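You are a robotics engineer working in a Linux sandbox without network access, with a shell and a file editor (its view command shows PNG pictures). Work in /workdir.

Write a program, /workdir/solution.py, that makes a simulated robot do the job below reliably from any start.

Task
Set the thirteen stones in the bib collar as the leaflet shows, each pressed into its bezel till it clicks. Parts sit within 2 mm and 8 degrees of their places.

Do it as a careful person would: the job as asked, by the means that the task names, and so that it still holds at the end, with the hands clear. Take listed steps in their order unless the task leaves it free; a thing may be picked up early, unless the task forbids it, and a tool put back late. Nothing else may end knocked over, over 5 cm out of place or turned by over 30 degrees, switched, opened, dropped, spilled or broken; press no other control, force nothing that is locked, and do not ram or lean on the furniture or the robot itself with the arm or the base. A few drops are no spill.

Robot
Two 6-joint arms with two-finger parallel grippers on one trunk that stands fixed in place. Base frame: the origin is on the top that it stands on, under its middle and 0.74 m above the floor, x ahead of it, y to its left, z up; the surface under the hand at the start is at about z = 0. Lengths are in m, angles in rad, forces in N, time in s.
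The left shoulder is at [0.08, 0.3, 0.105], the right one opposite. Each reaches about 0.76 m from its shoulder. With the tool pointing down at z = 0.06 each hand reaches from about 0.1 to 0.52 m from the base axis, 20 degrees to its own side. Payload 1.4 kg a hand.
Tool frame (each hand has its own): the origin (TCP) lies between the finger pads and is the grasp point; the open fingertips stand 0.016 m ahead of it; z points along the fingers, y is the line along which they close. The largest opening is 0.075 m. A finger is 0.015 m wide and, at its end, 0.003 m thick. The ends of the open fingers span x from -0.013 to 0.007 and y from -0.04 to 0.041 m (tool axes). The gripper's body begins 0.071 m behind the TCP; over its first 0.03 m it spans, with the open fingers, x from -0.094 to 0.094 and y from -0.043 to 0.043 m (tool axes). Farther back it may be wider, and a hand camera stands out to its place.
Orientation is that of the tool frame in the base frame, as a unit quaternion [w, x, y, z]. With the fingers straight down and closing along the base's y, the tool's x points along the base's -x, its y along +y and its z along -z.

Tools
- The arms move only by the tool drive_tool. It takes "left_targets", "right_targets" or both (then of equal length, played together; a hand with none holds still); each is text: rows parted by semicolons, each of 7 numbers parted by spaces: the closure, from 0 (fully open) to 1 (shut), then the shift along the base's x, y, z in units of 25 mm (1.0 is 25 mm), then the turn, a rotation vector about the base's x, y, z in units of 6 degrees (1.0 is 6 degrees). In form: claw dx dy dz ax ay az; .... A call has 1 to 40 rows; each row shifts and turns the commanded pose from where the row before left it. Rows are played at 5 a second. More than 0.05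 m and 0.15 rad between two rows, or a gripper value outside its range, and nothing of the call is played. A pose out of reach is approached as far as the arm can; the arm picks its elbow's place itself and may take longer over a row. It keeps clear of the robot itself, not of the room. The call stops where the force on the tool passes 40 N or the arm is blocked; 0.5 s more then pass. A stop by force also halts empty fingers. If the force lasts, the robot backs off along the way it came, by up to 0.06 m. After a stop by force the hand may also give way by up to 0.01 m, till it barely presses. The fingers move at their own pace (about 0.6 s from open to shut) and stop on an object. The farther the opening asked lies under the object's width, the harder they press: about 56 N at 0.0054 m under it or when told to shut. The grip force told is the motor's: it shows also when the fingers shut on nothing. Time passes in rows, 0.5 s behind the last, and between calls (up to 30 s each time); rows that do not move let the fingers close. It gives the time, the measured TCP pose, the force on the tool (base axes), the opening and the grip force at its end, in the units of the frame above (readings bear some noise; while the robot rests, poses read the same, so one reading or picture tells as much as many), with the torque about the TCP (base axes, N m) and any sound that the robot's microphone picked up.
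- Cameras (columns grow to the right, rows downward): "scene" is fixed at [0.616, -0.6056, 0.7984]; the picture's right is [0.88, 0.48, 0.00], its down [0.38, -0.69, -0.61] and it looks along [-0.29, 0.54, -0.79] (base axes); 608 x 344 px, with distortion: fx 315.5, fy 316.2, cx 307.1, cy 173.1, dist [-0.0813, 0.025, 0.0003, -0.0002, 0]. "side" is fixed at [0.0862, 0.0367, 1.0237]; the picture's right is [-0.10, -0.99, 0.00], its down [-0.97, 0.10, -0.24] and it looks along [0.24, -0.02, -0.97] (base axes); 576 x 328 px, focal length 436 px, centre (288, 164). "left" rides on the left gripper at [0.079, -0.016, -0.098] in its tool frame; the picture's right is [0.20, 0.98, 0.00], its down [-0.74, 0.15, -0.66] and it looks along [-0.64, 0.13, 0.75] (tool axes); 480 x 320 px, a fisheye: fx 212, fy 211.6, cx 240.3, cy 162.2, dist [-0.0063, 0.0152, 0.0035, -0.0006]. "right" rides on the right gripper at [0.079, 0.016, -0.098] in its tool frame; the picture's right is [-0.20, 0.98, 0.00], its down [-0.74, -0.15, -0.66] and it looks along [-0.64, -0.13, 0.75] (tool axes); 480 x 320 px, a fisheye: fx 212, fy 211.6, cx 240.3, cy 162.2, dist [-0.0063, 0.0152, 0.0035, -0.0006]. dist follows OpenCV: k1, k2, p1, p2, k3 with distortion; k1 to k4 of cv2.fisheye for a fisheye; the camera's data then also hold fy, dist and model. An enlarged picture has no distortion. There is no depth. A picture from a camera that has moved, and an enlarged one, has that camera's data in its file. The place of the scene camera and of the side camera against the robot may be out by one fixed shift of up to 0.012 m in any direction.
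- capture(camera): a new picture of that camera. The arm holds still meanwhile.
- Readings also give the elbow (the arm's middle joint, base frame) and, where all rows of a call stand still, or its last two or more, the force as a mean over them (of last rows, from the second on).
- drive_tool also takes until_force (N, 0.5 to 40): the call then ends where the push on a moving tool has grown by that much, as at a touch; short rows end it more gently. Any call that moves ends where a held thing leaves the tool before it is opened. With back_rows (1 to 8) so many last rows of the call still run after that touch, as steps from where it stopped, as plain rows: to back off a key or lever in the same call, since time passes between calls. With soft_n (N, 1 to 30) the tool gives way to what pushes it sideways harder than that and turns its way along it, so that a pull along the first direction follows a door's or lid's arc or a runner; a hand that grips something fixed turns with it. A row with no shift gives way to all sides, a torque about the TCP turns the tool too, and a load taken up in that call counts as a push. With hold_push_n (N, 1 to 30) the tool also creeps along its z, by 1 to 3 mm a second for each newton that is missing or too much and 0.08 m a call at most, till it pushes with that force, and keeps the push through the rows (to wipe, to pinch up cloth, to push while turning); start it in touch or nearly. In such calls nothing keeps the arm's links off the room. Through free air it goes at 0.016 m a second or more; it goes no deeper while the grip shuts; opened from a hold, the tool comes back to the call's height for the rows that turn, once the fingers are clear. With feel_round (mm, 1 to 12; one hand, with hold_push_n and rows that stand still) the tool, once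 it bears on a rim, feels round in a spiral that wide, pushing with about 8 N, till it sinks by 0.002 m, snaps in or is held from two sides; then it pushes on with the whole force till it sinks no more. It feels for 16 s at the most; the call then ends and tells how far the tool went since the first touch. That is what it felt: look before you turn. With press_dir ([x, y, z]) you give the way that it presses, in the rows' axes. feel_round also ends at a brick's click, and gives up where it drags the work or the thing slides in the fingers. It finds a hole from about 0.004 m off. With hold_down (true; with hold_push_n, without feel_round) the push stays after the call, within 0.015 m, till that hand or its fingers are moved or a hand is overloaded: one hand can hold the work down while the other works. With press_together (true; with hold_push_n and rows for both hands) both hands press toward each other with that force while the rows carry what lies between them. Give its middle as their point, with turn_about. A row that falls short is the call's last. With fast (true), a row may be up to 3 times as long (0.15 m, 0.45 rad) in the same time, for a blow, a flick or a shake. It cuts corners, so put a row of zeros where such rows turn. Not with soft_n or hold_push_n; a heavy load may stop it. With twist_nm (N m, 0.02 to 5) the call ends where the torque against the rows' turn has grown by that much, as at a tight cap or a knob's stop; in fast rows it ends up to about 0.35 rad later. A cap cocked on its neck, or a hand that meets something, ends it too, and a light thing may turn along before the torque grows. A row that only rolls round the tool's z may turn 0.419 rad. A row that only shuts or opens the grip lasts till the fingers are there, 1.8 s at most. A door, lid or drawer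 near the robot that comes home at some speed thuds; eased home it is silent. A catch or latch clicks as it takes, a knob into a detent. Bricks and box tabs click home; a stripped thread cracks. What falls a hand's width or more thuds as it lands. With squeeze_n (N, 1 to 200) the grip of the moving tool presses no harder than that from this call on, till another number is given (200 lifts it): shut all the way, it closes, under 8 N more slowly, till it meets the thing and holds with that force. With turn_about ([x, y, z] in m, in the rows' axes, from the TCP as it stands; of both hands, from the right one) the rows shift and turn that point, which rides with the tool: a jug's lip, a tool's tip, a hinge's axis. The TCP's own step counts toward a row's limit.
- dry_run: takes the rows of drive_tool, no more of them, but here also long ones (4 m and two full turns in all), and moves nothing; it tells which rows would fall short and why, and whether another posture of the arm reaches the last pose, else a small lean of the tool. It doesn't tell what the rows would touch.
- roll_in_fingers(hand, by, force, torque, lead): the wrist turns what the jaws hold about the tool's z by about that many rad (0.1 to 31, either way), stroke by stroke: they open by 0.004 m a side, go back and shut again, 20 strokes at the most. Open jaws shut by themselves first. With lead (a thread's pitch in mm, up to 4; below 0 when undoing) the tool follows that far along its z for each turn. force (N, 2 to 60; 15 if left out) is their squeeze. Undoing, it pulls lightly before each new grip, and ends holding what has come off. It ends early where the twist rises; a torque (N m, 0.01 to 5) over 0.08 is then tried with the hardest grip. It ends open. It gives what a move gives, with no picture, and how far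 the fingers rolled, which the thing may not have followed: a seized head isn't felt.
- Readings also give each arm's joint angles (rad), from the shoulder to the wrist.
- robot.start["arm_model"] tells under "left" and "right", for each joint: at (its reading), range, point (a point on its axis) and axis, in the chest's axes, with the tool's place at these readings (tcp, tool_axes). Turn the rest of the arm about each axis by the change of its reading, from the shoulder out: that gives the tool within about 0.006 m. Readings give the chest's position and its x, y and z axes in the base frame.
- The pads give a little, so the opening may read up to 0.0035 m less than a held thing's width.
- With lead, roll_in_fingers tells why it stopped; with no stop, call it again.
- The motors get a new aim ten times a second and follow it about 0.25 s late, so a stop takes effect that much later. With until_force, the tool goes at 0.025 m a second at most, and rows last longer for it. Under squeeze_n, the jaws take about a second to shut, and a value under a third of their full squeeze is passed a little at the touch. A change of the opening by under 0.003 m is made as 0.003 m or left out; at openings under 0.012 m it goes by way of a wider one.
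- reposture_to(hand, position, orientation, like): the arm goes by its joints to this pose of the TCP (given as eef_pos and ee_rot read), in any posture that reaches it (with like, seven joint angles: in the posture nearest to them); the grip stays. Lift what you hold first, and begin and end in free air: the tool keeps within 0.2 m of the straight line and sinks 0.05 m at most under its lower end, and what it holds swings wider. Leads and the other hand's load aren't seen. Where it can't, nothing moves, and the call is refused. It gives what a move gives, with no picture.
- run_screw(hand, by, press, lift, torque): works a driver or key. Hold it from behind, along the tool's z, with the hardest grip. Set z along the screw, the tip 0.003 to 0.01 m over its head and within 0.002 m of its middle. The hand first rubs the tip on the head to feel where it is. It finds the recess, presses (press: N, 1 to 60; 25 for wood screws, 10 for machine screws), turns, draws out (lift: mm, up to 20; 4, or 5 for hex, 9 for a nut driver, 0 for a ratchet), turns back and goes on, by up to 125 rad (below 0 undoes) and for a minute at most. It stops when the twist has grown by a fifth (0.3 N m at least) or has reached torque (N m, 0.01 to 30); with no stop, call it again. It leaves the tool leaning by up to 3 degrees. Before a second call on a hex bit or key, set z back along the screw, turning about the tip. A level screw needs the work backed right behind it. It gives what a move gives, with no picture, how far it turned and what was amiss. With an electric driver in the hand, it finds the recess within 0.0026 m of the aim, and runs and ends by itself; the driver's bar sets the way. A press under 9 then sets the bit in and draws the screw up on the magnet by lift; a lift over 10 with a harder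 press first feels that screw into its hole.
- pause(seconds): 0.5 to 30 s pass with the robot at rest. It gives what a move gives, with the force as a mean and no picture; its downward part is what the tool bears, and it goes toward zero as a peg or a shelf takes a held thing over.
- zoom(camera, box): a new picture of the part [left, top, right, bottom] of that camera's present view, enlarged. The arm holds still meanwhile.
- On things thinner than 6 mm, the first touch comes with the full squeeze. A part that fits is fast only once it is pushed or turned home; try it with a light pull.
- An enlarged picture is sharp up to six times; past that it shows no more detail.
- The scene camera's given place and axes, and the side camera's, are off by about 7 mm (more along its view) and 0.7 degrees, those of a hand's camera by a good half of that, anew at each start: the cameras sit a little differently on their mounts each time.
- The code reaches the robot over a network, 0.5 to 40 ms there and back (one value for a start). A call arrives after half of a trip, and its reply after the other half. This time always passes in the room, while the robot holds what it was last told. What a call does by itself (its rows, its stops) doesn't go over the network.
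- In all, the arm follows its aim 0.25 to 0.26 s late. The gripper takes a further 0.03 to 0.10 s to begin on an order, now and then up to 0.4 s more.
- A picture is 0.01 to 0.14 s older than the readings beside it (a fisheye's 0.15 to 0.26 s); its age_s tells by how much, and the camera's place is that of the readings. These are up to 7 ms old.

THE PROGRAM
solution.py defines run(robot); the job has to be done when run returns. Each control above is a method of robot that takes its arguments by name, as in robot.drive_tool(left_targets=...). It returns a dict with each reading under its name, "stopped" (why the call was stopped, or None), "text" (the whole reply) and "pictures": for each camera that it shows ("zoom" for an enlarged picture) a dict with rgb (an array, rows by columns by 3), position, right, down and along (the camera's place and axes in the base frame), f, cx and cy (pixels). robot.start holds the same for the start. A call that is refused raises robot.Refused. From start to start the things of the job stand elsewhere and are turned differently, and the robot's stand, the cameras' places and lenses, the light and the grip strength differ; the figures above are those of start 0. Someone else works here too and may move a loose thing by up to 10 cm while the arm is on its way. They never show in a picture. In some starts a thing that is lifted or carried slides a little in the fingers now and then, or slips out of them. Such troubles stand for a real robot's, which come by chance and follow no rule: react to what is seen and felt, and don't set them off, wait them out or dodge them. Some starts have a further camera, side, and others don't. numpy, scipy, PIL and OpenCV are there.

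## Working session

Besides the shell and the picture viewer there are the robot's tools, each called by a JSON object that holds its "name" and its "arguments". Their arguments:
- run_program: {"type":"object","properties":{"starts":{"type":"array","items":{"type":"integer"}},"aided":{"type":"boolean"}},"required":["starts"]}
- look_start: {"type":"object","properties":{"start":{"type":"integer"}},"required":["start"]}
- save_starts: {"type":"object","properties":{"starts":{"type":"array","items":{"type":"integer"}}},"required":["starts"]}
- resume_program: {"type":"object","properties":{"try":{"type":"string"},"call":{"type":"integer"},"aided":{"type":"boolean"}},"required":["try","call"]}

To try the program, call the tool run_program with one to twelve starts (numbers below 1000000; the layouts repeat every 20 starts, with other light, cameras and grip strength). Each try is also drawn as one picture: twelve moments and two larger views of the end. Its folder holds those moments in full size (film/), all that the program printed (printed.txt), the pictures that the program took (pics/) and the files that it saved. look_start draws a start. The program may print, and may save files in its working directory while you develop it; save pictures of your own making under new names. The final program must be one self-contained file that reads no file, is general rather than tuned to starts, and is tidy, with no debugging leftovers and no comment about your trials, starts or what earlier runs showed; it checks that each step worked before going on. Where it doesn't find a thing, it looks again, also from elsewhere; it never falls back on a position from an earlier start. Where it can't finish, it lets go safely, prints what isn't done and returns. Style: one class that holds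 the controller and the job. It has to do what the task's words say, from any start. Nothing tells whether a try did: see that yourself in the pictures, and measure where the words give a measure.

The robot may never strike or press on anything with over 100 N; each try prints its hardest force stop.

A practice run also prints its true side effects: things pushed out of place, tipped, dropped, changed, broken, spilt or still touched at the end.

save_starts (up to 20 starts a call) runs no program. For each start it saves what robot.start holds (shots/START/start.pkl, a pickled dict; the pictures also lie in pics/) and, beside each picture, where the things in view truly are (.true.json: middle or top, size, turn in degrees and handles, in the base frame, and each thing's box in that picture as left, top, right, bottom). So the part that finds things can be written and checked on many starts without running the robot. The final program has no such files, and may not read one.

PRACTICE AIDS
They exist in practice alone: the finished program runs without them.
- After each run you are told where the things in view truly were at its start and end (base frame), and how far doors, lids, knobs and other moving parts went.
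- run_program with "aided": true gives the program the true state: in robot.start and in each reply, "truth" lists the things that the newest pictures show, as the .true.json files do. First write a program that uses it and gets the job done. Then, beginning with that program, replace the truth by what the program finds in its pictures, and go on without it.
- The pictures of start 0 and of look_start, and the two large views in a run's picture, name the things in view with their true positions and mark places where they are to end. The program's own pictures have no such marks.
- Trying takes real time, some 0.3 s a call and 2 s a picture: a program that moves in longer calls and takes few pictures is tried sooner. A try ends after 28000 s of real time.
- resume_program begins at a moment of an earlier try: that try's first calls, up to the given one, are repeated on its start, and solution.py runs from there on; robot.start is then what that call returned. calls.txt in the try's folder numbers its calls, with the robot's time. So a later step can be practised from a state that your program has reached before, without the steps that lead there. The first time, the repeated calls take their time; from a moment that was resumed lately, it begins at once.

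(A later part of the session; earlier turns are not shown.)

```bash
cd /workdir && cat src/65_look.py src/70_find.py src/75_plan.py
```

```text
    # ------------------------------------------------------------ looking

    def picture(self, arm, target, radius):
        """An enlarged picture of a ball round the target, without the hand, posed by the calibration."""
        camera = self.tool(arm) @ camera_mount(arm)
        middle = project(posed(arm.lens, camera), target)
        half = np.clip(arm.lens.focal[0] * np.arctan(radius / norm(target - pos_of(camera))), 40, 150)
        middle = np.clip(middle, half, arm.lens.rgb.shape[1::-1] - half)
        box = np.r_[middle - half, middle + half].astype(int).tolist()
        view = as_view(self.listen(self.robot.zoom(camera=arm.side, box=box))["pictures"]["zoom"])
        learn_bias(arm, view.pose)
        arm.joints = joints_read(arm, arm.reading, arm.joints)
        return posed(view, self.tool(arm) @ camera_mount(arm))

    def look(self, arm, target, radius):
        view = self.picture(arm, target, radius)
        return without(view, [placed(self.tool(arm), solid) for solid in finger_cover(arm.width)])

    def vantages(self, arm, target, spots, tilts, room):
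        """Postures and tool poses that have the target at one of these spots in the tool frame."""
        outward = target - arm.points[0]
        yaw, tilt = combinations(np.arctan2(outward[1], outward[0]) + DEG * np.arange(-180, 180, 15), DEG * np.array(tilts))
        rots = tool_rot(yaw, tilt)
        tools = np.vstack([pose(rots, target - rots @ spot) for spot in np.array(spots)])
        joints, reached = joints_for(arm, tools)
        usable = reached & (self.headroom(tools) > room) & ~cramped(arm, tools, joints)
        return joints[usable], tools[usable]

    # ------------------------------------------------------------ calibrating

    def find_fingertips(self, arm):
        """Learn where the camera sits from its own open fingertips, against changing backgrounds."""
        views = []
        for attempt in range(10):
            bearing, radius = 0.17 * (3 * attempt % 7 - 1), 0.17 + 0.03 * (attempt % 3)
            self.travel(arm, upright_posture(arm, bearing, radius, 0.16), FULL_OPENING)
            tips = placed(self.tool(arm), TIP_Z * UP[None])[0]
            views.append(posed(self.picture(arm, tips, 0.058), arm.told_mount))
            mount = fit_fingertips(views, arm.width) if len(views) >= 3 else None
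            if mount is not None:
                arm.mount = mount
                return
        raise Setback("the %s camera does not see its fingertips" % arm.side)

    def find_collar(self):
        """Look for the collar with the fixed cameras, then with the hands from several places."""
        for arm in self.arms:
            self.park(arm)
        views = (as_view(self.robot.capture(camera=name)["pictures"][name])
                 for name in ("scene", "side") if name in self.robot.start["pictures"])
        best = (0.0, None)
        for view in itertools.chain(views, self.overviews()):
            best = max(best, search_collar(view), key=lambda found: found[0])
            if best[0] > 0.6:
                break
        if best[0] < 0.4:
            raise Setback("the collar is nowhere to be seen")
        self.collar = best[1]

    def overviews(self):
        for bearing, arm in itertools.product((45 * DEG, 15 * DEG, 70 * DEG), self.arms):
            self.travel(arm, upright_posture(arm, bearing, 0.22, 0.22), FULL_OPENING)
            view = as_view(self.robot.capture(camera=arm.side)["pictures"][arm.side])
            yield posed(view, self.tool(arm) @ camera_mount(arm))

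    def camera_over_collar(self, view, slack, rough):
        """The camera's pose in the collar's frame, or None if the bezels don't show well."""
        view = posed(view, inv(self.collar) @ view.pose)
        begun = rough_collar_fit(view, slack) if rough else view
        camera, share = fine_collar_fit(begun, view.pose, slack, self.filled)
        return camera if share > 0.55 else None

    def calibrate_arm(self, arm):
        """Sight the collar from postures as unlike each other as can be."""
        middle = placed(self.collar, BIB_MIDDLE[None])[0]
        spots = (0.04, 0, 0.085), (0.03, 0, 0.13), (0.0, 0, 0.1)
        postures, tried = self.vantages(arm, middle, spots, range(-20, 31, 10), 0.045)[0], []
        while len(arm.sightings) < 7 and len(tried) < 14 and len(postures):
            if arm.sightings:
                costs = -norm((postures[:, None] - tried) * [2, 2, 2, 1, 1, 0.7], axis=2).min(1)
            else:
                costs = np.abs(postures[:, 5]) + 3 * tool_pose(arm, postures)[:, 2, 2]
                costs += sum(2.0 * (norm(postures - old, axis=1) < 0.5) for old in tried)
            if not self.go_to_best(arm, postures, costs, 0.0):
                break
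            tried.append(arm.joints)
            camera = self.camera_over_collar(self.look(arm, middle, 0.085), np.repeat([0.03, 0.07], 3), True)
            if camera is not None:
                arm.sightings.append((arm.joints, self.collar @ camera))
                misses = calibrate(arm)
                if misses.max() > 4 and len(misses) > 3:
                    del arm.sightings[misses.argmax()]
                    calibrate(arm)
        if len(arm.sightings) < 3:
            raise Setback("the %s arm could not be calibrated on the collar" % arm.side)

    def prepare(self):
        for arm in self.arms:
            self.take_up_command(arm)
        for arm in self.arms:
            self.find_fingertips(arm)
        self.find_collar()
        self.board = self.collar @ BOARD_UNDER_COLLAR
        for arm in self.arms:
            self.calibrate_arm(arm)

    # ------------------------------------------------------------ finding the stones

    def add_stone(self, colour, place, score):
        """Enter a sighting, as a new stone or as one that is known already."""
        known = [s for s in self.loose if s.colour == colour and norm((pos_of(s.pose) - place)[:2]) < 0.02]
        stone = known[0] if known else Record(shape=SHAPES[colour], colour=colour, score=0.0, doubt=0.0)
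        if score > stone.score:
            stone.pose, stone.score = pose(pos=place), score
        if not known:
            self.loose.append(stone)
        return stone

    def scan(self, arm, middle, radius):
        """Take stock of the loose stones round a place."""
        view = self.look(arm, middle, radius + 0.02)
        for colour, place, score in spot_stones(view, middle, radius):
            floor, ray = self.floor(place), place - pos_of(view.pose)
            place = place + ray * (floor + STONE_HEIGHT / 2 - place[2]) / ray[2]
            under = [b for b in BEZELS if norm((pos_of(self.seated(b).pose) - place)[:2]) < 0.011]
            like_metal = colour in ("white", "yellow") and self.floor(place, 0.012) == BEZEL_Z
            if floor > BEZEL_Z or any(b.number in self.filled for b in under) or (score < 0.95 and not like_metal):
                continue
            if like_metal and (under or colour == "white"):
                score = 0.5 * score if under else min(score, SURE)
            if arm.held is None or colour != arm.held.stone.colour:
                self.add_stone(colour, place, score)

    def tiles(self, near):
        """Places to look at: round a place, over the board, beside it, and all again with a shift."""
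        x, y = combinations([-0.37, -0.22, -0.07, 0.08, 0.2], np.arange(-3, 4) * 0.16)
        outer = (np.abs(x + 0.07) > 0.2) | (np.abs(y) > 0.4)
        for shift in itertools.cycle([0.0, 0.06, -0.05]):
            places = np.vstack([near, placed(self.board, lifted(np.c_[x, y], MAT_Z))]) + shift * LEVEL
            order = np.argsort(norm(places - near, axis=1) + np.r_[0, outer])
            yield from places[order][self.floor(places[order]) <= BEZEL_Z]

    def search(self, tiles, count, enough):
        for place in itertools.islice(tiles, count):
            for arm in sorted(self.arms, key=lambda arm: strain(arm, place)):
                postures, tools = self.vantages(arm, place, [(0, 0, 0.19), (-0.06, 0, 0.17)], range(-20, 41, 10), 0.03)
                slants = tilt_of(pose(turn_about("x", np.pi)) @ tools @ arm.mount)
                costs = np.abs(slants - 0.5) + 0.3 * np.abs(postures[:, 5]) - 5 * tools[:, 2, 3].clip(0, 0.17)
                if self.go_to_best(arm, postures, costs, FULL_OPENING):
                    self.scan(arm, place, 0.1)
                    break
            if enough():
                return

    def sure_stones(self, colour):
        return [s for s in self.loose if s.colour == colour and s.score - s.doubt > SURE]

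    def survey(self):
        def all_found():
            return all(len(self.sure_stones(b.colour)) >= sum(c.colour == b.colour for c in BEZELS) for b in BEZELS)
        self.last_seen = placed(self.board, np.array([[-0.07, 0.32, MAT_Z]]))[0]
        self.search(itertools.islice(self.tiles(self.last_seen), 1, None), 15, all_found)

    def view_stone(self, arm, stone, slant, rays):
        """Go to see a stone at about a slant from the vertical, and not along the earlier rays."""
        place = pos_of(stone.pose)
        postures, tools = self.vantages(arm, place, [(0, 0, 0.05), (-0.045, 0, 0.06)], range(-21, 50, 7), 0.01)
        ways = unit(pos_of(tools @ arm.mount) - place)
        costs = (np.abs(np.arccos(ways[:, 2]) - slant) + self.hidden(arm, tools, stone) + 0.1 * np.abs(postures[:, 5])
                 + 3 * norm(pos_of(tools) - place, axis=1) + 0.1 * bool(rays) * norm(postures - arm.joints, axis=1))
        for ray in rays:
            costs += 2 * (0.6 - np.arccos(np.clip(ways @ ray, -1, 1))).clip(0)
        return self.go_to_best(arm, postures, costs, FULL_OPENING)

    def close_look(self, arm, stone):
        return close_up(self.look(arm, pos_of(stone.pose), 0.028), pos_of(stone.pose), stone.colour)

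    def inspect(self, stone, b):
        """Measure how a stone lies; gives the arm that saw it."""
        place = self.last_seen = pos_of(stone.pose)
        arms = sorted(self.arms, key=lambda arm: strain(arm, place) + 0.5 * strain(arm, pos_of(self.seated(b).pose)))
        arm = next((arm for arm in arms if self.view_stone(arm, stone, 25 * DEG, [])), None)
        stone.doubt += 0.4
        if arm is None:
            raise Setback("no hand can get a view of the %s stone" % stone.colour)
        stone.score = 0.0
        self.scan(arm, place, 0.06)
        if not stone.score:
            self.loose = [s for s in self.loose if s is not stone]
            raise Setback("the %s stone is not where it was" % stone.colour)
        place, closes = pos_of(stone.pose), [self.close_look(arm, stone)]
        floors = {float(self.floor(place, margin)) for margin in (-9 * MM, 9 * MM)}
        may_lean = self.floor(place, 0.02) != self.floor(place, -0.02) or BEZEL_Z in floors
        for slant in (60 * DEG, 45 * DEG):
            if self.view_stone(arm, stone, slant, [-close.pose[:3, 2] for close in closes]):
                closes.append(self.close_look(arm, stone))
            fits = [(*fit_stone(closes, stone.shape, place, floor, may_lean), floor) for floor in floors]
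            worth, found, stone.floor = max(fits, key=lambda fit: fit[0])
            if worth > 0.68 and tilt_of(found) < 3 * DEG:
                break
        if worth < 0.55:
            raise Setback("what looked like a %s stone has not its shape" % stone.colour)
        stone.pose = pose(rot_of(found), np.r_[found[:2, 3], stone.floor + rest_height(stone.shape, found)])
        stone.score, stone.doubt = 2.0, 0.0
        return arm

    # ------------------------------------------------------------ planning

    def reach(self, arm, tools):
        """Postures above and at the tool poses, and how awkward they are; infinite if out of reach."""
        joints, reached = joints_for(arm, np.stack([nudged(tools, HOVER * UP), tools], 1))
        spare = np.minimum(joints - arm.limits[:, 0], arm.limits[:, 1] - joints).min((1, 2))
        costs = 0.06 * joints[:, 1, 5]**2 + 0.5 * (1 - spare / (14 * DEG)).clip(0)
        for posture in arm.shunned:
            costs += 2.5 * np.exp(-(norm(joints[:, 1] - posture, axis=1) / 0.3)**2)
        return joints, np.where(reached.all(1) & ~cramped(arm, tools, joints[:, 1]), costs, np.inf)

    def grasps(self, stone, seating):
        """Ways to take a stone: high on its wall to set it, or deep to move and turn it."""
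        tilts, asides = combinations(SEATING_TILTS if seating else TILTS, [-2.5 * MM, 0, 2.5 * MM])
        found = []
        for pinch in pinches(stone.shape, stone.pose):
            rots = tool_rot(pinch.yaw, tilts)
            spots = lifted(np.c_[0.5 * MM + asides, 0 * asides], TIP_Z - 3 * MM)
            tools = pose(rots, pinch.middle - (rots @ spots[..., None])[..., 0])
            hand = hand_underside(pinch.width, PLAY + MM)
            room, most = (self.clearance(tools, hand, margin, stone) for margin in (2.5 * MM, -4 * MM))
            level = (most - room < 0.5 * MM) & (stone.floor < BEZEL_Z)
            rises = (1.2 * MM - room).clip(0)
            if seating:
                rises = stone.floor + SEATING_GRIP - placed(tools, hand)[..., 2].min(-1)
            tools = nudged(tools, np.outer(rises, UP))
            bites = bite(tools, pinch) / MM
            costs = (pinch.flaw + 0.6 * (3.2 - bites).clip(0) + 30 * np.abs(asides) + 0.3 * ~level
                     + np.abs(tilts) * (4.0 if seating else 0.5) + (tilts > 35 * DEG) * 0.5)
            usable = (bites > 2.2) & level & (room + rises > MM) & (pinch.flaw < 0.4) if seating else bites > 1.3
            found += [Record(tool=tools[i], width=pinch.width, room=room[i] + rises[i], level=level[i],
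                             seating=seating, cost=costs[i]) for i in np.nonzero(usable)[0]]
        tools = np.array([grasp.tool for grasp in found]).reshape(-1, 4, 4)
        for arm in self.arms if found else []:
            postures, costs = self.reach(arm, tools)
            costs += 0.7 * self.hidden(arm, tools, stone)
            for i in np.nonzero(np.isfinite(costs))[0]:
                yield Record(**{**vars(found[i]), "cost": found[i].cost + costs[i]}, arm=arm, stone=stone,
                             postures=postures[i], hold=inv(tools[i]) @ stone.pose)

    def seatings(self, grasp, b):
        """Postures, costs and spins for bringing a held stone into its bezel."""
        spins = pose(turn_about("z", np.arange(SYMMETRY[b.shape]) * 2 * np.pi / SYMMETRY[b.shape]))
        tools = self.seated(b).pose @ spins @ inv(grasp.hold)
        postures, costs = self.reach(grasp.arm, tools)
        room = self.clearance(tools, hand_underside(grasp.width, 3 * MM), 1 * MM, grasp.stone)
        return postures, np.where(room > -1.5 * MM, costs, np.inf), spins

    def free_spots(self, stone):
        """Places on the bare mat, clear of other stones, the nearest to the collar first."""
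        spots = placed(self.board, lifted(np.transpose(combinations(np.arange(-0.115, 0.12, 0.045),
                                                                    np.arange(-0.28, 0.29, 0.035))), MAT_Z))
        spots = spots[(self.ground(spots, 0.026, stone) == MAT_Z) & (self.floor(spots, -0.028) == MAT_Z)]
        return spots[np.argsort(norm(spots - self.collar[:3] @ [-0.15, 0, 0, 1], axis=1))[:24]]

    def releases(self, grasp, b):
        """Postures, costs and tool poses for setting a held stone down nearer to being set."""
        arm, shape, seat = grasp.arm, b.shape, self.seated(b).pose
        spots, (tilts, left) = self.free_spots(grasp.stone), release_tilts(grasp.hold)
        spot, yaw, choice = combinations(np.arange(len(spots)), np.arange(12) * 30 * DEG, np.arange(len(tilts)))
        spots, rots = spots[spot], tool_rot(yaw, tilts[choice]) @ rot_of(grasp.hold)
        heights = rest_height(shape, rots)
        tools = pose(rots, spots + np.outer(heights, UP)) @ inv(grasp.hold)
        period = 2 * np.pi / SYMMETRY[shape]
        askew = np.abs((yaw_of(rots) - yaw_of(seat) + period / 2) % period - period / 2)
        onward = np.min([strain(other, spots) + strain(other, pos_of(seat)) for other in self.arms], axis=0)
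        lying = tilt_of(rots) > 50 * DEG
        postures, costs = self.reach(arm, tools)
        costs += 1.3 + left[choice] + 500 * (heights - 6 * MM) + np.where(lying, 3 * strain(arm, spots), onward + askew / 2)
        best = np.argsort(costs)[:60]
        postures, costs, tools = postures[best], costs[best], tools[best]
        drops = -self.clearance(tools, hand_underside(grasp.width, PLAY), 4 * MM, grasp.stone).clip(None, 0)
        return postures, np.where(drops < 4.5 * MM, costs + 300 * drops, np.inf), nudged(tools, np.outer(drops, UP))

    def best_grasp(self, stone, b, arm):
        """The grasp with which the least work remains, by the given arm if the other does no better."""
        options = list(self.grasps(stone, True)) if tilt_of(stone.pose) < 3 * DEG else []
        best = (np.inf, None)
        for seating in (True, False):
            for grasp in options:
                grasp.cost += 0.25 * (grasp.arm is not arm)
                grasp.least = grasp.cost + (0 if seating else 1.3 + release_tilts(grasp.hold)[1][0])
            for grasp in sorted(options, key=lambda grasp: grasp.least)[:200 if seating else 25]:
                if grasp.least < best[0] - 0.1:
                    costs = (self.seatings if seating else self.releases)(grasp, b)[1]
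                    best = min(best, (grasp.cost + costs.min(initial=np.inf), grasp), key=lambda option: option[0])
            options = list(self.grasps(stone, False)) if seating and best[0] > 1.5 else []
        if best[1] is None:
            stone.doubt += 0.4
            raise Setback("no hand can take the %s stone" % stone.colour)
        return best[1]
```

```bash
cd /workdir && cat dev/log.py dev/res.py dev/d4.py dev/build.py dev/lib.py dev/ed.py; ls runs/015_start5 runs/015_start1; python3 dev/build.py
```

```text
import pickle, time, sys, traceback, builtins
np.set_printoptions(precision=1, suppress=True, linewidth=200)
def true_collar(T):
    t = [t for t in T if t['name'] == 'bib collar'][0]; A = turn_about('z', (t['yaw'] + 90) * DEG)
    return pose(A, np.array(t['centre']) * [1, 1, 0] + A @ [.0486, 0, 0])
NOW = [0, 0]
def ev(*a):
    with open('events.txt', 'a') as f: builtins.print('%d %.0f' % tuple(NOW), *a, file=f)
def print(*a, **k):
    ev('PRINT', *a); builtins.print('%d' % NOW[0], *[str(x)[:70] for x in a])
class Spy:
    def __init__(s, robot): s.r = robot; s.start = robot.start; s.Refused = robot.Refused; s.last = robot.start; s.n = {}
    def __getattr__(s, k):
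        f = getattr(s.r, k)
        def g(**kw):
            s.last = f(**kw); s.n[k] = s.n.get(k, 0) + 1; NOW[1] = s.last.get('clock', NOW[1]); NOW[0] += 1
            if s.last.get('heard'): ev('heard', k, s.last['heard'], s.last.get('left_force'), s.last.get('right_force'))
            if s.last.get('stopped') or ' short' in s.last['text']:
                ev('   !', k, s.last.get('stopped'), [str(v)[-200:][:160] if k != 'dry_run' else str(v).split(': ')[1][:45] for kk, v in s.last.items() if 'short' in kk or 'reach' in kk])
            return s.last
        return g
U = np.array([1e3] * 3 + [57.3] * 3)
class Logged(StoneSetter):
    def __init__(s, robot): s.tag = ''; s.truth = None; super().__init__(Spy(robot))
    def picture(s, arm, target, radius):
        v = super().picture(arm, target, radius); s.truth = s.robot.last.get('truth')
        f = sys._getframe(1); names = []
        while f and len(names) < 8: names.append(f.f_code.co_name); f = f.f_back
        e = dict(h=arm.side, tag=s.tag, by=names, view=Record(**{**vars(v), 'rgb': cv2.imencode('.jpg', v.rgb.astype(np.uint8)[..., ::-1], [1, 97, cv2.IMWRITE_JPEG_SAMPLING_FACTOR, cv2.IMWRITE_JPEG_SAMPLING_FACTOR_444])[1]}), tool=s.tool(arm), joints=arm.joints, width=arm.width,
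                 truth=s.truth, target=target, collar=s.collar, board=s.board, filled=set(s.filled), clock=NOW[1], call=NOW[0], stone=getattr(s, 'cur', None),
                 hold=arm.held and arm.held.hold, held=arm.held and arm.held.stone.colour)
        with open('log.pkl', 'ab') as fh: pickle.dump(e, fh)
        return v
    def save(s):
        with open('state.pkl', 'ab') as fh: pickle.dump((NOW[0], {k: v for k, v in vars(s).items() if k != 'robot'}), fh)
    def near(s, colour, P):
        S = [t for t in s.truth or [] if t['name'].startswith(colour + ' ') and 'stone' in t['name']]
        return min(S, key=lambda t: norm(np.array(t['centre']) - P)) if S else None
    def rel(s, colour, T):
        t = s.near(colour, pos_of(T))
        if not t: return ''
        sh = SHAPES[colour]; per = 360 / SYMMETRY[sh]; mid = placed(T, np.array([[.00355 * (sh == 'drop'), 0, 0]]))[0]
        return 'err %s yaw %.0f truetilt %s' % ((mid - t['centre']) * 1e3, 0 if sh == 'round' else (np.degrees(yaw_of(T)) - t['yaw'] - 90 + per / 2) % per - per / 2, t['tilt'])
    def close_look(s, arm, stone):
        s.cur = Record(colour=stone.colour, shape=stone.shape, pose=stone.pose.copy()); return super().close_look(arm, stone)
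    def fill(s, b):
        s.tag = '%d %s' % (b.number, b.colour); ev('=====', s.tag); s.save(); super().fill(b)
    def survey(s):
        ev('calibrated', [(len(a.sightings), round(calibrate(a).max(), 1)) for a in s.arms]); super().survey(); ev('survey', [(x.colour[:2], round(float(x.score), 1)) for x in s.loose if x.score > 1.1], len(s.loose))
    def inspect(s, stone, b):
        LAST.clear()
        try: arm = super().inspect(stone, b)
        finally: ev(' inspect', pos_of(stone.pose) * 1e3, 'tilt %.0f' % np.degrees(tilt_of(stone.pose)), 'worth', LAST, s.rel(stone.colour, stone.pose))
        return arm
    def pick(s, g):
        ev(' pick', g.arm.side, 'seating' if g.seating else 'deep', 'tilt %.0f' % np.degrees(np.arcsin(-g.tool[2, 0])), 'w %.1f' % (g.width * 1e3), 'level', g.level, 'cost %.2f' % g.cost, np.degrees(g.postures[1]).round()); LAST.clear(); h = g.hold.copy()
        try: super().pick(g)
        finally: ev('  picked', 'w %.1f' % (g.arm.width * 1e3), 'sup', LAST, 'off', pos_of(g.hold - h) * 1e3)
    def settle(s, arm, goal, *a):
        n = NOW[0]; super().settle(arm, goal, *a); ev('   settle', NOW[0] - n, gap(s.tool(arm), goal) * U)
    def touch_down(s, arm, expected):
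        n = NOW[0]; r = super().touch_down(arm, expected); ev('   touch', NOW[0] - n, '%.1f' % (r * 1e3), gap(expected, s.tool(arm)) * U, s.robot.last[arm.side + '_force']); return r
    def check_hold(s, arm):
        h = arm.held.hold; LAST.clear(); super().check_hold(arm); ev('  hold', gap(h, arm.held.hold) * U, LAST, 'w %.1f' % (arm.width * 1e3))
    def sight_collar(s, arm):
        LAST.clear(); old = s.collar
        try: C = super().sight_collar(arm)
        except Setback: ev('  collar failed', LAST); raise
        x = ''
        if arm.held and s.truth and any(t['name'] == 'bib collar' for t in s.truth): x = s.rel(arm.held.stone.colour, true_collar(s.truth) @ inv(C) @ s.tool(arm) @ arm.held.hold)
        ev('  collar', LAST, gap(old @ pose(pos=BIB_MIDDLE), C @ pose(pos=BIB_MIDDLE)) * U, x); return C
    def press(s, arm, goal):
        n = NOW[0]; r = super().press(arm, goal); ev('  press', r, NOW[0] - n, gap(goal, s.tool(arm)) * U, s.robot.last[arm.side + '_force'], 'w %.1f' % (arm.width * 1e3)); return r
    def put_down(s, arm, goal):
        ev(' put', arm.side, pos_of(goal) * 1e3, 'tool %.0f stone %.0f' % (np.degrees(np.arcsin(-goal[2, 0])), np.degrees(tilt_of(goal @ arm.held.hold)))); super().put_down(arm, goal)
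LAST = []
def spy(name, k):
    f = globals()[name]
    def g(*a, **kw):
        r = f(*a, **kw); LAST.append(round(float(r[k]), 2)); return r
    globals()[name] = g
spy('fit_stone', 0); spy('track_stone', 1); spy('fine_collar_fit', 1)
def run(robot):
    j = Logged(robot); t0 = time.time()
    try: j.run()
    except Exception: traceback.print_exc(file=sys.stdout); ev(traceback.format_exc())
    builtins.print('set', len(j.filled), 'clock %.0f real %.0f' % (NOW[1], time.time() - t0))
def restore(robot, path, call):
    j = Logged.__new__(Logged)
    with open('/workdir/runs/%s/state.pkl' % path, 'rb') as f:
        while True:
            n, st = pickle.load(f)
            if n == call: break
    vars(j).update(st); j.robot = Spy(robot); NOW[0] = call
    return j
def run(robot):
    j = restore(robot, '015_start5', 114); arm = j.arms[0]; rng = np.random.default_rng(0); L = []
    RUN = DEG * np.array([0, 2.6, 0, 1.5, 1.5, 1.5]); F = [1, 3, 4]
    for k in range(36):
        if k % 6 == 0:
            P = np.array([rng.uniform(.28, .42), rng.uniform(0, .3), .06]); R = tool_rot(np.arctan2(P[1] - .3, P[0] - .06) + rng.uniform(-1.2, 1.2), 0)
            j.travel(arm, joints_for(arm, pose(R, P + .02 * UP))[0], .02)
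        goal = pose(R, P + rng.normal(0, .003, 3)); j.glide(arm, nudged(goal, .018 * UP)); j.glide(arm, goal)
        M = [gap(j.tool(arm), goal)]; ways = np.array([0, 1, 0, 1, 1, 0.]); aim = arm.joints + SAG + DEAD_BAND * ways; lags = []
        for it in range(3):
            J = chain(arm, arm.joints)[1][:3, F]; aim[F] += np.linalg.solve(J, M[-1][:3]); back = aim - ways * RUN
            rows = [[back, back, aim, aim], [back, back, (aim + back) / 2, aim, aim], [back, aim, aim]][k % 3]
            j.drive(arm, np.array(rows)); M.append(gap(j.tool(arm), goal)); lags.append(aim - arm.joints - SAG)
        q = arm.joints.copy(); T = j.tool(arm); aim = q + SAG; j.drive(arm, np.array([aim])); aim = aim + [0, DEAD_BAND[1] + 1.8 * DEG, 0, 0, 0, 0]
        j.drive(arm, np.array([(aim + arm.aim) / 2, aim, aim])); d = gap(tool_pose(arm, q + [0, 1.8 * DEG, 0, 0, 0, 0]), j.tool(arm))
        L.append((k % 3, np.array(M), np.array(lags), d, arm.joints - q))
    pickle.dump(L, open('servo.pkl', 'wb'))
import glob,sys
parts=sorted(glob.glob('/workdir/src/[1-8]*.py'))
tail=sys.argv[1:] or ['/workdir/src/90_run.py']
open('/workdir/solution.py','w').write(''.join(open(f).read() for f in parts+tail))
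compile(open('/workdir/solution.py').read(),'solution.py','exec')
import glob as _g, pickle, sys, time, json
_s=''.join(open(_f).read() for _f in sorted(_g.glob('/workdir/src/[1-8]*.py'))); open('/workdir/tmp/all.py','w').write(_s); exec(compile(_s,'/workdir/tmp/all.py','exec'))
np.set_printoptions(precision=3,suppress=True,linewidth=200)
def true_collar(T):
    t=[t for t in T if t['name']=='bib collar'][0]; A=turn_about('z',(t['yaw']+90)*DEG); return pose(A,np.array(t['centre'])*[1,1,0]+A@[.0486,0,0])
def start(s): return pickle.load(open(f'/workdir/shots/{s}/start.pkl','rb'))
def montage(ims,cols,size=None,fn='/workdir/tmp/m.png'):
    if size: ims=[cv2.resize(i,(size,size*i.shape[0]//i.shape[1]),interpolation=cv2.INTER_AREA) for i in ims]
    ims=list(ims)
    while len(ims)%cols: ims.append(ims[0]*0)
    cv2.imwrite(fn,np.vstack([np.hstack(ims[i:i+cols]) for i in range(0,len(ims),cols)])[...,::-1])
def u8(v): return np.nan_to_num(v.rgb).astype(np.uint8).copy()
def poly(im,px,c,closed=True): cv2.polylines(im,[np.round(np.clip(px,-1e4,1e4)*16).astype(np.int32)],closed,c,1,cv2.LINE_AA,4)
def text(im,t,y=14,s=.5): cv2.putText(im,t,(3,y),0,s,(0,0,0),3); cv2.putText(im,t,(3,y),0,s,(255,255,0),1)
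def load(d):
    L=[]
    with open(d+'/log.pkl','rb') as f:
        while True:
            try: L.append(pickle.load(f))
            except EOFError: return L
def fview(e):
    r=e['view'].rgb
    if r.ndim<3: r=cv2.imdecode(r,1)[...,::-1]
    return Record(**{**vars(e['view']),'rgb':r.astype(np.float32)})
def hview(e): return without(fview(e),[placed(e['tool'],x) for x in finger_cover(e['width'])])
def sub(f,a,b):
    f='/workdir/'+f; s=open(f).read(); assert s.count(a)==1,(f,s.count(a),a); open(f,'w').write(s.replace(a,b))
def between(f,a,b,new):
    f='/workdir/'+f; s=open(f).read(); i=s.index(a); j=s.index(b,i) if b else len(s); open(f,'w').write(s[:i]+new+s[j:])
runs/015_start1:
calls.txt
events.txt
film
film.png
log.pkl
pics
printed.txt
solution.py
state.pkl

runs/015_start5:
calls.txt
events.txt
film
film.png
log.pkl
pics
printed.txt
solution.py
state.pkl
```

```bash
cd /workdir && sed -n 1,140p runs/015_start5/events.txt | cut -c1-190
```

```text
65 126 calibrated [(7, np.float64(1.3)), (7, np.float64(1.0))]
71 137    ! dry_run None ['the arm would meet the other arm; short by 0.']
114 191 survey [('gr', 1.9), ('te', 1.8), ('wh', 1.7), ('ye', 1.9), ('te', 1.8), ('wh', 1.2), ('te', 1.8), ('wh', 1.9), ('pu', 1.9), ('wh', 1.1), ('wh', 1.2), ('bl', 1.8), ('te', 1.9), ('re'
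114 191 ===== 3 teal
120 195    ! dry_run None ["the arm would meet the robot's body; short by"]
123 200  inspect [292.5 282.3  18. ] tilt 0 worth [0.75] err [ 2.5 -2.7  0. ] yaw 0 truetilt 0
124 200  pick left seating tilt 0 w 15.5 level True cost 0.00 [  4.   2. 123.  52.  88.  -3.]
127 206    settle 1 [ 0.8  0.   0.1  0.1 -0.2 -0.1]
129 208    touch 2 0.4 [-0.2 -0.   0.   0.3  0.3 -0. ] [2.4, 0.5, 7.6]
134 213    settle 3 [-0.4  0.3 -0.4 -0.   0.4 -0.1]
136 216   picked w 14.6 sup [0.83, 0.78] off [0.6 0.  0.4]
139 219   hold [-0.2  0.1  0.2  0.1 -0.   0. ] [0.79] w 14.6
140 219   collar [0.92] [-0.8  0.4 -0.5 -0.  -0.1 -0. ] err [-1.1 -0.3 -0.5] yaw 0 truetilt 0
142 221   collar [0.92] [ 0.4  0.2 -0.5 -0.1 -0.2 -0. ] err [-1.5  0.1 -0.2] yaw 0 truetilt 1
145 224    settle 3 [-1.1  1.3 -1.4  0.3  0.4  0.2]
148 230   press False 3 [-1.   1.1 -6.1  0.5  0.2  0.3] [-1.6, 0.6, 24.7] w 14.6
150 232   hold [-1.   0.   0.4  0.   0.1  0. ] [0.82] w 14.6
151 232   collar [0.93] [-1.2  0.6  0.  -0.1 -0.2  1. ] err [-0.5 -1.2 -1.5] yaw 0 truetilt 10
153 233   collar [0.93] [ 1.3 -0.2  0.3 -0.2 -0.2  0.2] err [-0.9 -0.7 -1.3] yaw 0 truetilt 10
156 236    settle 3 [ 1.5  1.1  0.3  0.1  0.  -0. ]
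159 242   press False 3 [-0.7  1.4 -7.5  0.8  0.4  0.1] [-1.0, -0.6, 24.8] w 14.6
163 247   collar [0.91] [-1.7 -0.3 -0.  -0.1 -0.2  0.2] 
167 252    settle 4 [-1.6  1.3 -2.3  0.4  0.3 -0.1]
168 254 heard drive_tool snap [0.9, -0.4, 16.6] [0.8, 0.3, 0.1]
168 254   press True 1 [ 0.6 -0.9 -3.   0.4 -0.1 -0.2] [0.9, -0.4, 16.6] w 0.0
169 256 ===== 2 teal
176 264  inspect [478.2 198.   18. ] tilt 0 worth [0.85] err [ 3.2 -2.   0. ] yaw 0 truetilt 0
177 264  pick left seating tilt 0 w 15.5 level True cost 0.04 [ 18.  40.  71.  66.  88. -49.]
181 271    settle 2 [ 0.9 -0.3  0.8  0.1 -0.1 -0.1]
183 273    touch 2 1.2 [ 0.1 -1.9  0.7  0.3 -0.3  0.1] [3.2, -0.6, 4.4]
189 279    settle 4 [ 0.  -0.7 -1.2 -0.2 -0.1 -0.3]
191 282   picked w 14.6 sup [0.82, 0.76] off [-0.7  0.   1.2]
194 286   hold [ 0.9  0.3  0.1 -0.1  0.1 -0.1] [0.85] w 14.6
195 286   collar [0.95] [-0.1 -0.3  0.1 -0.  -0.2  0. ] err [-0.8 -0.1  0.1] yaw 0 truetilt 1
197 288   collar [0.93] [ 0.5  0.3  0.1  0.  -0.2  0. ] err [-0.4  0.5 -0.2] yaw 0 truetilt 1
200 291    settle 3 [-1.3  0.7 -1.9  0.2  0.3 -0.2]
201 294 heard drive_tool snap [1.4, -1.5, 16.7] [1.4, -0.5, 0.9]
201 294   press True 1 [ 0.1 -2.2 -3.6 -0.1  0.  -0.2] [1.4, -1.5, 16.7] w 14.6
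203 297 ===== 1 teal
210 305  inspect [384.4 187.8  18. ] tilt 0 worth [0.81] err [ 2.4 -2.2  0. ] yaw 0 truetilt 0
211 305  pick left seating tilt 0 w 15.5 level True cost 0.00 [19. 25. 95. 57. 88. -3.]
214 310    settle 1 [ 0.1  0.6 -0.9  0.2 -0.1  0.1]
216 312    touch 2 0.2 [-0.1 -1.5 -0.2 -0.2  0.1  0.2] [1.0, -0.3, 4.3]
222 318    settle 4 [ 0.4 -0.2 -0.5 -0.1 -0.1  0.1]
224 322   picked w 14.6 sup [0.81, 0.8] off [-0.4  0.   0.5]
227 327   hold [-1.2  0.5 -0.1 -0.  -0.1  0. ] [0.91] w 14.6
228 327   collar [0.9] [-0.2 -2.9 -0.1  0.1 -0.1 -0.4] err [-1.1  0.2 -0.3] yaw 0 truetilt 0
230 329   collar [0.91] [-0.6 -0.2 -0.4  0.  -0.1  0. ] err [-1.3 -0.2 -0.2] yaw 0 truetilt 0
234 334    settle 4 [-2.5  2.2 -4.3  0.6  0.8 -0.3]
235 337 heard drive_tool snap [-0.3, -0.5, 15.6] [0.9, 0.1, -0.2]
235 337   press True 1 [ 0.3 -1.3 -4.5 -0.2  0.2  0. ] [-0.3, -0.5, 15.6] w 14.6
237 340 ===== 0 teal
245 354  inspect [ 353.8 -172.5   18. ] tilt 0 worth [0.82] err [ 1.8 -4.5  0. ] yaw 0 truetilt 0
246 354  pick right seating tilt 0 w 15.5 level True cost 0.00 [23. 26. 95. 62. 90.  5.]
249 360    settle 1 [ 1.1  0.5 -0.6 -0.   0.1 -0. ]
251 362    touch 2 0.4 [-0.6  1.  -0.   0.   0.  -0.1] [1.0, -0.3, 4.1]
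256 367    settle 3 [-0.2  0.6 -0.8 -0.   0.2  0. ]
258 370   picked w 14.6 sup [0.78, 0.76] off [0.  0.  0.7]
261 374   hold [-0.2 -0.1  0.5  0.   0.   0. ] [0.93] w 14.6
262 374   collar [0.97] [-0.  -0.3  0.1 -0.1 -0.   0.2] err [-1.  -0.3 -0.2] yaw 0 truetilt 1
264 376   collar [0.96] [ 0.2 -0.2 -0.  -0.1  0.   0.1] err [-0.8 -0.4 -0.8] yaw 0 truetilt 1
268 380    settle 4 [ 0.5 -0.7  0.4 -0.1 -0.2 -0.1]
269 383 heard drive_tool snap [1.2, -0.3, 0.6] [1.4, 0.5, 17.0]
269 383   press True 1 [ 0.6 -2.5 -1.7 -0.4 -0.1 -0. ] [1.4, 0.5, 17.0] w 14.6
271 386 ===== 6 red
278 397  inspect [ 502.6 -143.7   18. ] tilt 0 worth [0.82] err [ 2.6 -3.7  0. ] yaw 0 truetilt 0
279 397  pick right seating tilt 0 w 15.6 level True cost 0.48 [15. 49. 57. 77. 90. 98.]
284 407    settle 3 [-0.7  0.3 -0.4 -0.3  0.1  0.1]
286 410    touch 2 1.8 [-1.8  0.3  1.3  0.  -0.1 -0.1] [6.1, 0.9, 5.5]
290 414    settle 2 [ 0.3  0.4 -0.  -0.   0.1  0. ]
292 417   picked w 14.6 sup [0.78, 0.73] off [0.4 0.  0. ]
295 420   hold [ 0.3 -0.2  0.2 -0.1  0.1  0. ] [0.85] w 14.6
296 420   collar [0.98] [-0.3  1.1  0.3  0.2  0.  -0.4] err [-0.7  0.6 -0.1] yaw 0 truetilt 1
298 422   collar [0.97] [-0.  -0.5 -0.7 -0.2 -0.1 -0.5] err [-1.2  0.9  1.1] yaw 0 truetilt 0
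302 426    settle 4 [-0.2  1.2  0.6  0.1 -0.1  0.1]
303 429 heard drive_tool snap [0.5, -0.4, 0.3] [0.2, -0.3, 16.0]
303 429   press True 1 [-1.1 -1.8 -1.1 -0.5 -0.1  0.3] [0.2, -0.3, 16.0] w 14.6
305 432 ===== 4 yellow
313 443  inspect [347.9 165.5  18. ] tilt 0 worth [0.83] err [ 2.9 -2.5  0. ] yaw 0 truetilt 0
314 443  pick left seating tilt 0 w 15.5 level True cost 0.00 [ 25.  19. 103.  55.  88.   3.]
318 449    settle 2 [ 0.6 -0.3  1.  -0.1 -0.2  0.2]
320 452    touch 2 -0.0 [-0.8 -0.9 -0.4  0.1 -0.  -0.2] [0.3, -0.4, 3.9]
325 457    settle 3 [ 1.  -0.8  0.8 -0.1 -0.1 -0.2]
327 460   picked w 14.4 sup [0.77, 0.74] off [-1.3  0.  -0.8]
330 464   hold [-0.8 -0.5  0.1  0.1  0.1  0. ] [0.75] w 14.4
331 464   collar [0.96] [-0.4 -1.5 -0.2  0.  -0.   0.3] err [-2.3 -1.5 -0.1] yaw 0 truetilt 1
333 466   collar [0.97] [ 0.6  0.6 -0.4 -0.1 -0.   0.2] err [-2.3 -0.8 -0.7] yaw 0 truetilt 1
337 470    settle 4 [ 0.8  0.9 -1.  -0.  -0.   0.1]
338 473 heard drive_tool snap [-2.8, 2.2, 14.3] [1.6, -1.0, 1.0]
338 473   press True 1 [-0.8 -1.1 -3.5  0.1  0.3  0.3] [-2.8, 2.2, 14.3] w 14.6
339 475 heard drive_tool pop [-2.1, 3.2, 0.0] [1.5, -0.1, 0.6]
340 476 ===== 5 red
348 487  inspect [ 350.8 -356.1   18. ] tilt 0 worth [0.67, 0.83] err [ 3.8 -6.1  0. ] yaw 0 truetilt 0
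349 487  pick right seating tilt 0 w 15.5 level True cost 0.00 [-10.  20. 103.  60.  90.   2.]
353 494    settle 2 [ 0.4 -0.1  0.7  0.1 -0.2  0.4]
355 497    touch 2 1.9 [ 0.1  1.   1.3  0.   0.1 -0. ] [1.8, -0.2, 4.8]
360 502    settle 3 [ 0.8 -0.4 -1.4 -0.  -0.1 -0.4]
362 505   picked w 14.4 sup [0.82, 0.8] off [-0.9  0.   1.4]
365 509   hold [ 0.6 -0.3 -0.2 -0.1  0.1  0.1] [0.85] w 14.4
366 509   collar [0.96] [-0.9 -0.3 -0.2 -0.1  0.   0. ] err [-1.7 -0.9 -0. ] yaw 0 truetilt 2
368 510   collar [0.95] [-0.  -0.7 -0.2 -0.1  0.   0. ] err [-1.2 -0.4  0.5] yaw 0 truetilt 2
372 515    settle 4 [-1.6  0.5  0.6 -0.1  0.1  0.3]
373 518 heard drive_tool snap [1.8, -0.1, 0.5] [2.2, 0.0, 17.8]
373 518   press True 1 [ 0.3  0.  -0.7 -0.1 -0.2  0.3] [2.2, 0.0, 17.8] w 14.4
375 521 ===== 8 blue
380 524    ! dry_run None ["the arm would meet the robot's body; short by"]
383 529  inspect [ 271.2 -193.3   18. ] tilt 0 worth [0.86] err [ 1.2 -5.3  0. ] yaw -1 truetilt 0
384 529  pick right seating tilt 0 w 16.0 level True cost 0.00 [ 28.   8. 117.  57.  90.  -6.]
387 536    settle 1 [ 0.4 -0.  -0.8  0.   0.1  0.1]
390 539    touch 3 0.1 [-1.4  0.6 -0.6  0.1 -0.   0. ] [1.5, -0.6, 7.0]
394 543    settle 2 [-0.3 -0.3  0.1 -0.   0.3  0.1]
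396 546   picked w 14.8 sup [0.8, 0.8] off [ 0.5  0.  -0.1]
399 550   hold [ 0.  -0.   0.2 -0.1  0.3 -0. ] [0.94] w 14.8
400 550   collar [0.92] [ 0.4  0.5  0.2 -0.   0.1  0.1] err [-0.  -0.2  0.1] yaw -0 truetilt 1
402 552   collar [0.88] [ 0.5 -0.3 -0.2  0.   0.1 -0. ] err [-0.2 -0.3  0.3] yaw 0 truetilt 1
406 556    settle 4 [ 1.   1.1  3.4  0.3 -0.2 -0. ]
407 559 heard drive_tool snap [1.5, 0.0, 0.3] [3.5, 2.6, 17.9]
407 559   press True 1 [ 0.3 -1.4 -1.5 -0.7 -0.  -0.1] [3.5, 2.6, 17.9] w 14.8
409 562 ===== 7 blue
416 570  inspect [ 426.7 -288.5   18. ] tilt 0 worth [0.9] err [ 1.7 -4.5  0. ] yaw -0 truetilt 0
417 570  pick right seating tilt 0 w 16.0 level True cost 0.00 [ 2. 36. 79. 68. 90.  3.]
421 577    settle 2 [-0.1  0.7  0.4  0.3 -0.   0.1]
423 580    touch 2 2.0 [ 0.3  0.4  1.5  0.1 -0.2  0.2] [3.4, 0.5, 5.3]
429 586    settle 4 [-1.6  0.7 -0.7 -0.2  0.3  0.3]
431 589   picked w 14.8 sup [0.79, 0.81] off [1.7 0.  0.6]
434 592   hold [ 0.4  0.1  0.3 -0.1  0.2  0.1] [0.87] w 14.8
435 592   collar [0.92] [-0.7 -1.4 -0.5 -0.1  0.1  0.4] err [-1.3  0.3 -0.5] yaw 0 truetilt 1
437 594   collar [0.9] [ 0.1 -0.3 -0.5 -0.2  0.1  0.1] err [-0.6 -0.2 -0.1] yaw 1 truetilt 2
440 597    settle 3 [-0.8 -0.9 -0.9 -0.1  0.4 -0.3]
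441 600 heard drive_tool snap [1.0, 0.3, 0.6] [-1.8, -0.4, 16.6]
441 600   press True 1 [ 1.  -1.1 -1.5  0.  -0.1 -0.4] [-1.8, -0.4, 16.6] w 14.8
443 603 ===== 10 white
451 612  inspect [357.3 281.   18. ] tilt 0 worth [0.81] err [ 2.3 -1.   0. ] yaw -0 truetilt 0
452 612  pick left seating tilt 0 w 16.0 level True cost 0.00 [  0.  16. 108.  54.  88.  16.]
456 618    settle 2 [ 1.2  0.1  0.7  0.  -0.6 -0.2]
458 621    touch 2 0.9 [ 0.2 -1.   0.4  0.   0.3 -0.1] [1.6, 1.2, 4.2]
463 626    settle 3 [-0.1  0.2 -0.4 -0.  -0.2 -0.4]
465 629   picked w 14.4 sup [0.85, 0.8] off [-0.   0.   0.4]
468 633   hold [-0.7  0.4  0.3 -0.1  0.2  0.5] [0.84] w 14.6
469 633   collar [0.85] [-0.   0.8 -0.9 -0.3  0.2 -0.2] err [-0.4  0.5 -0.6] yaw -1 truetilt 1
```

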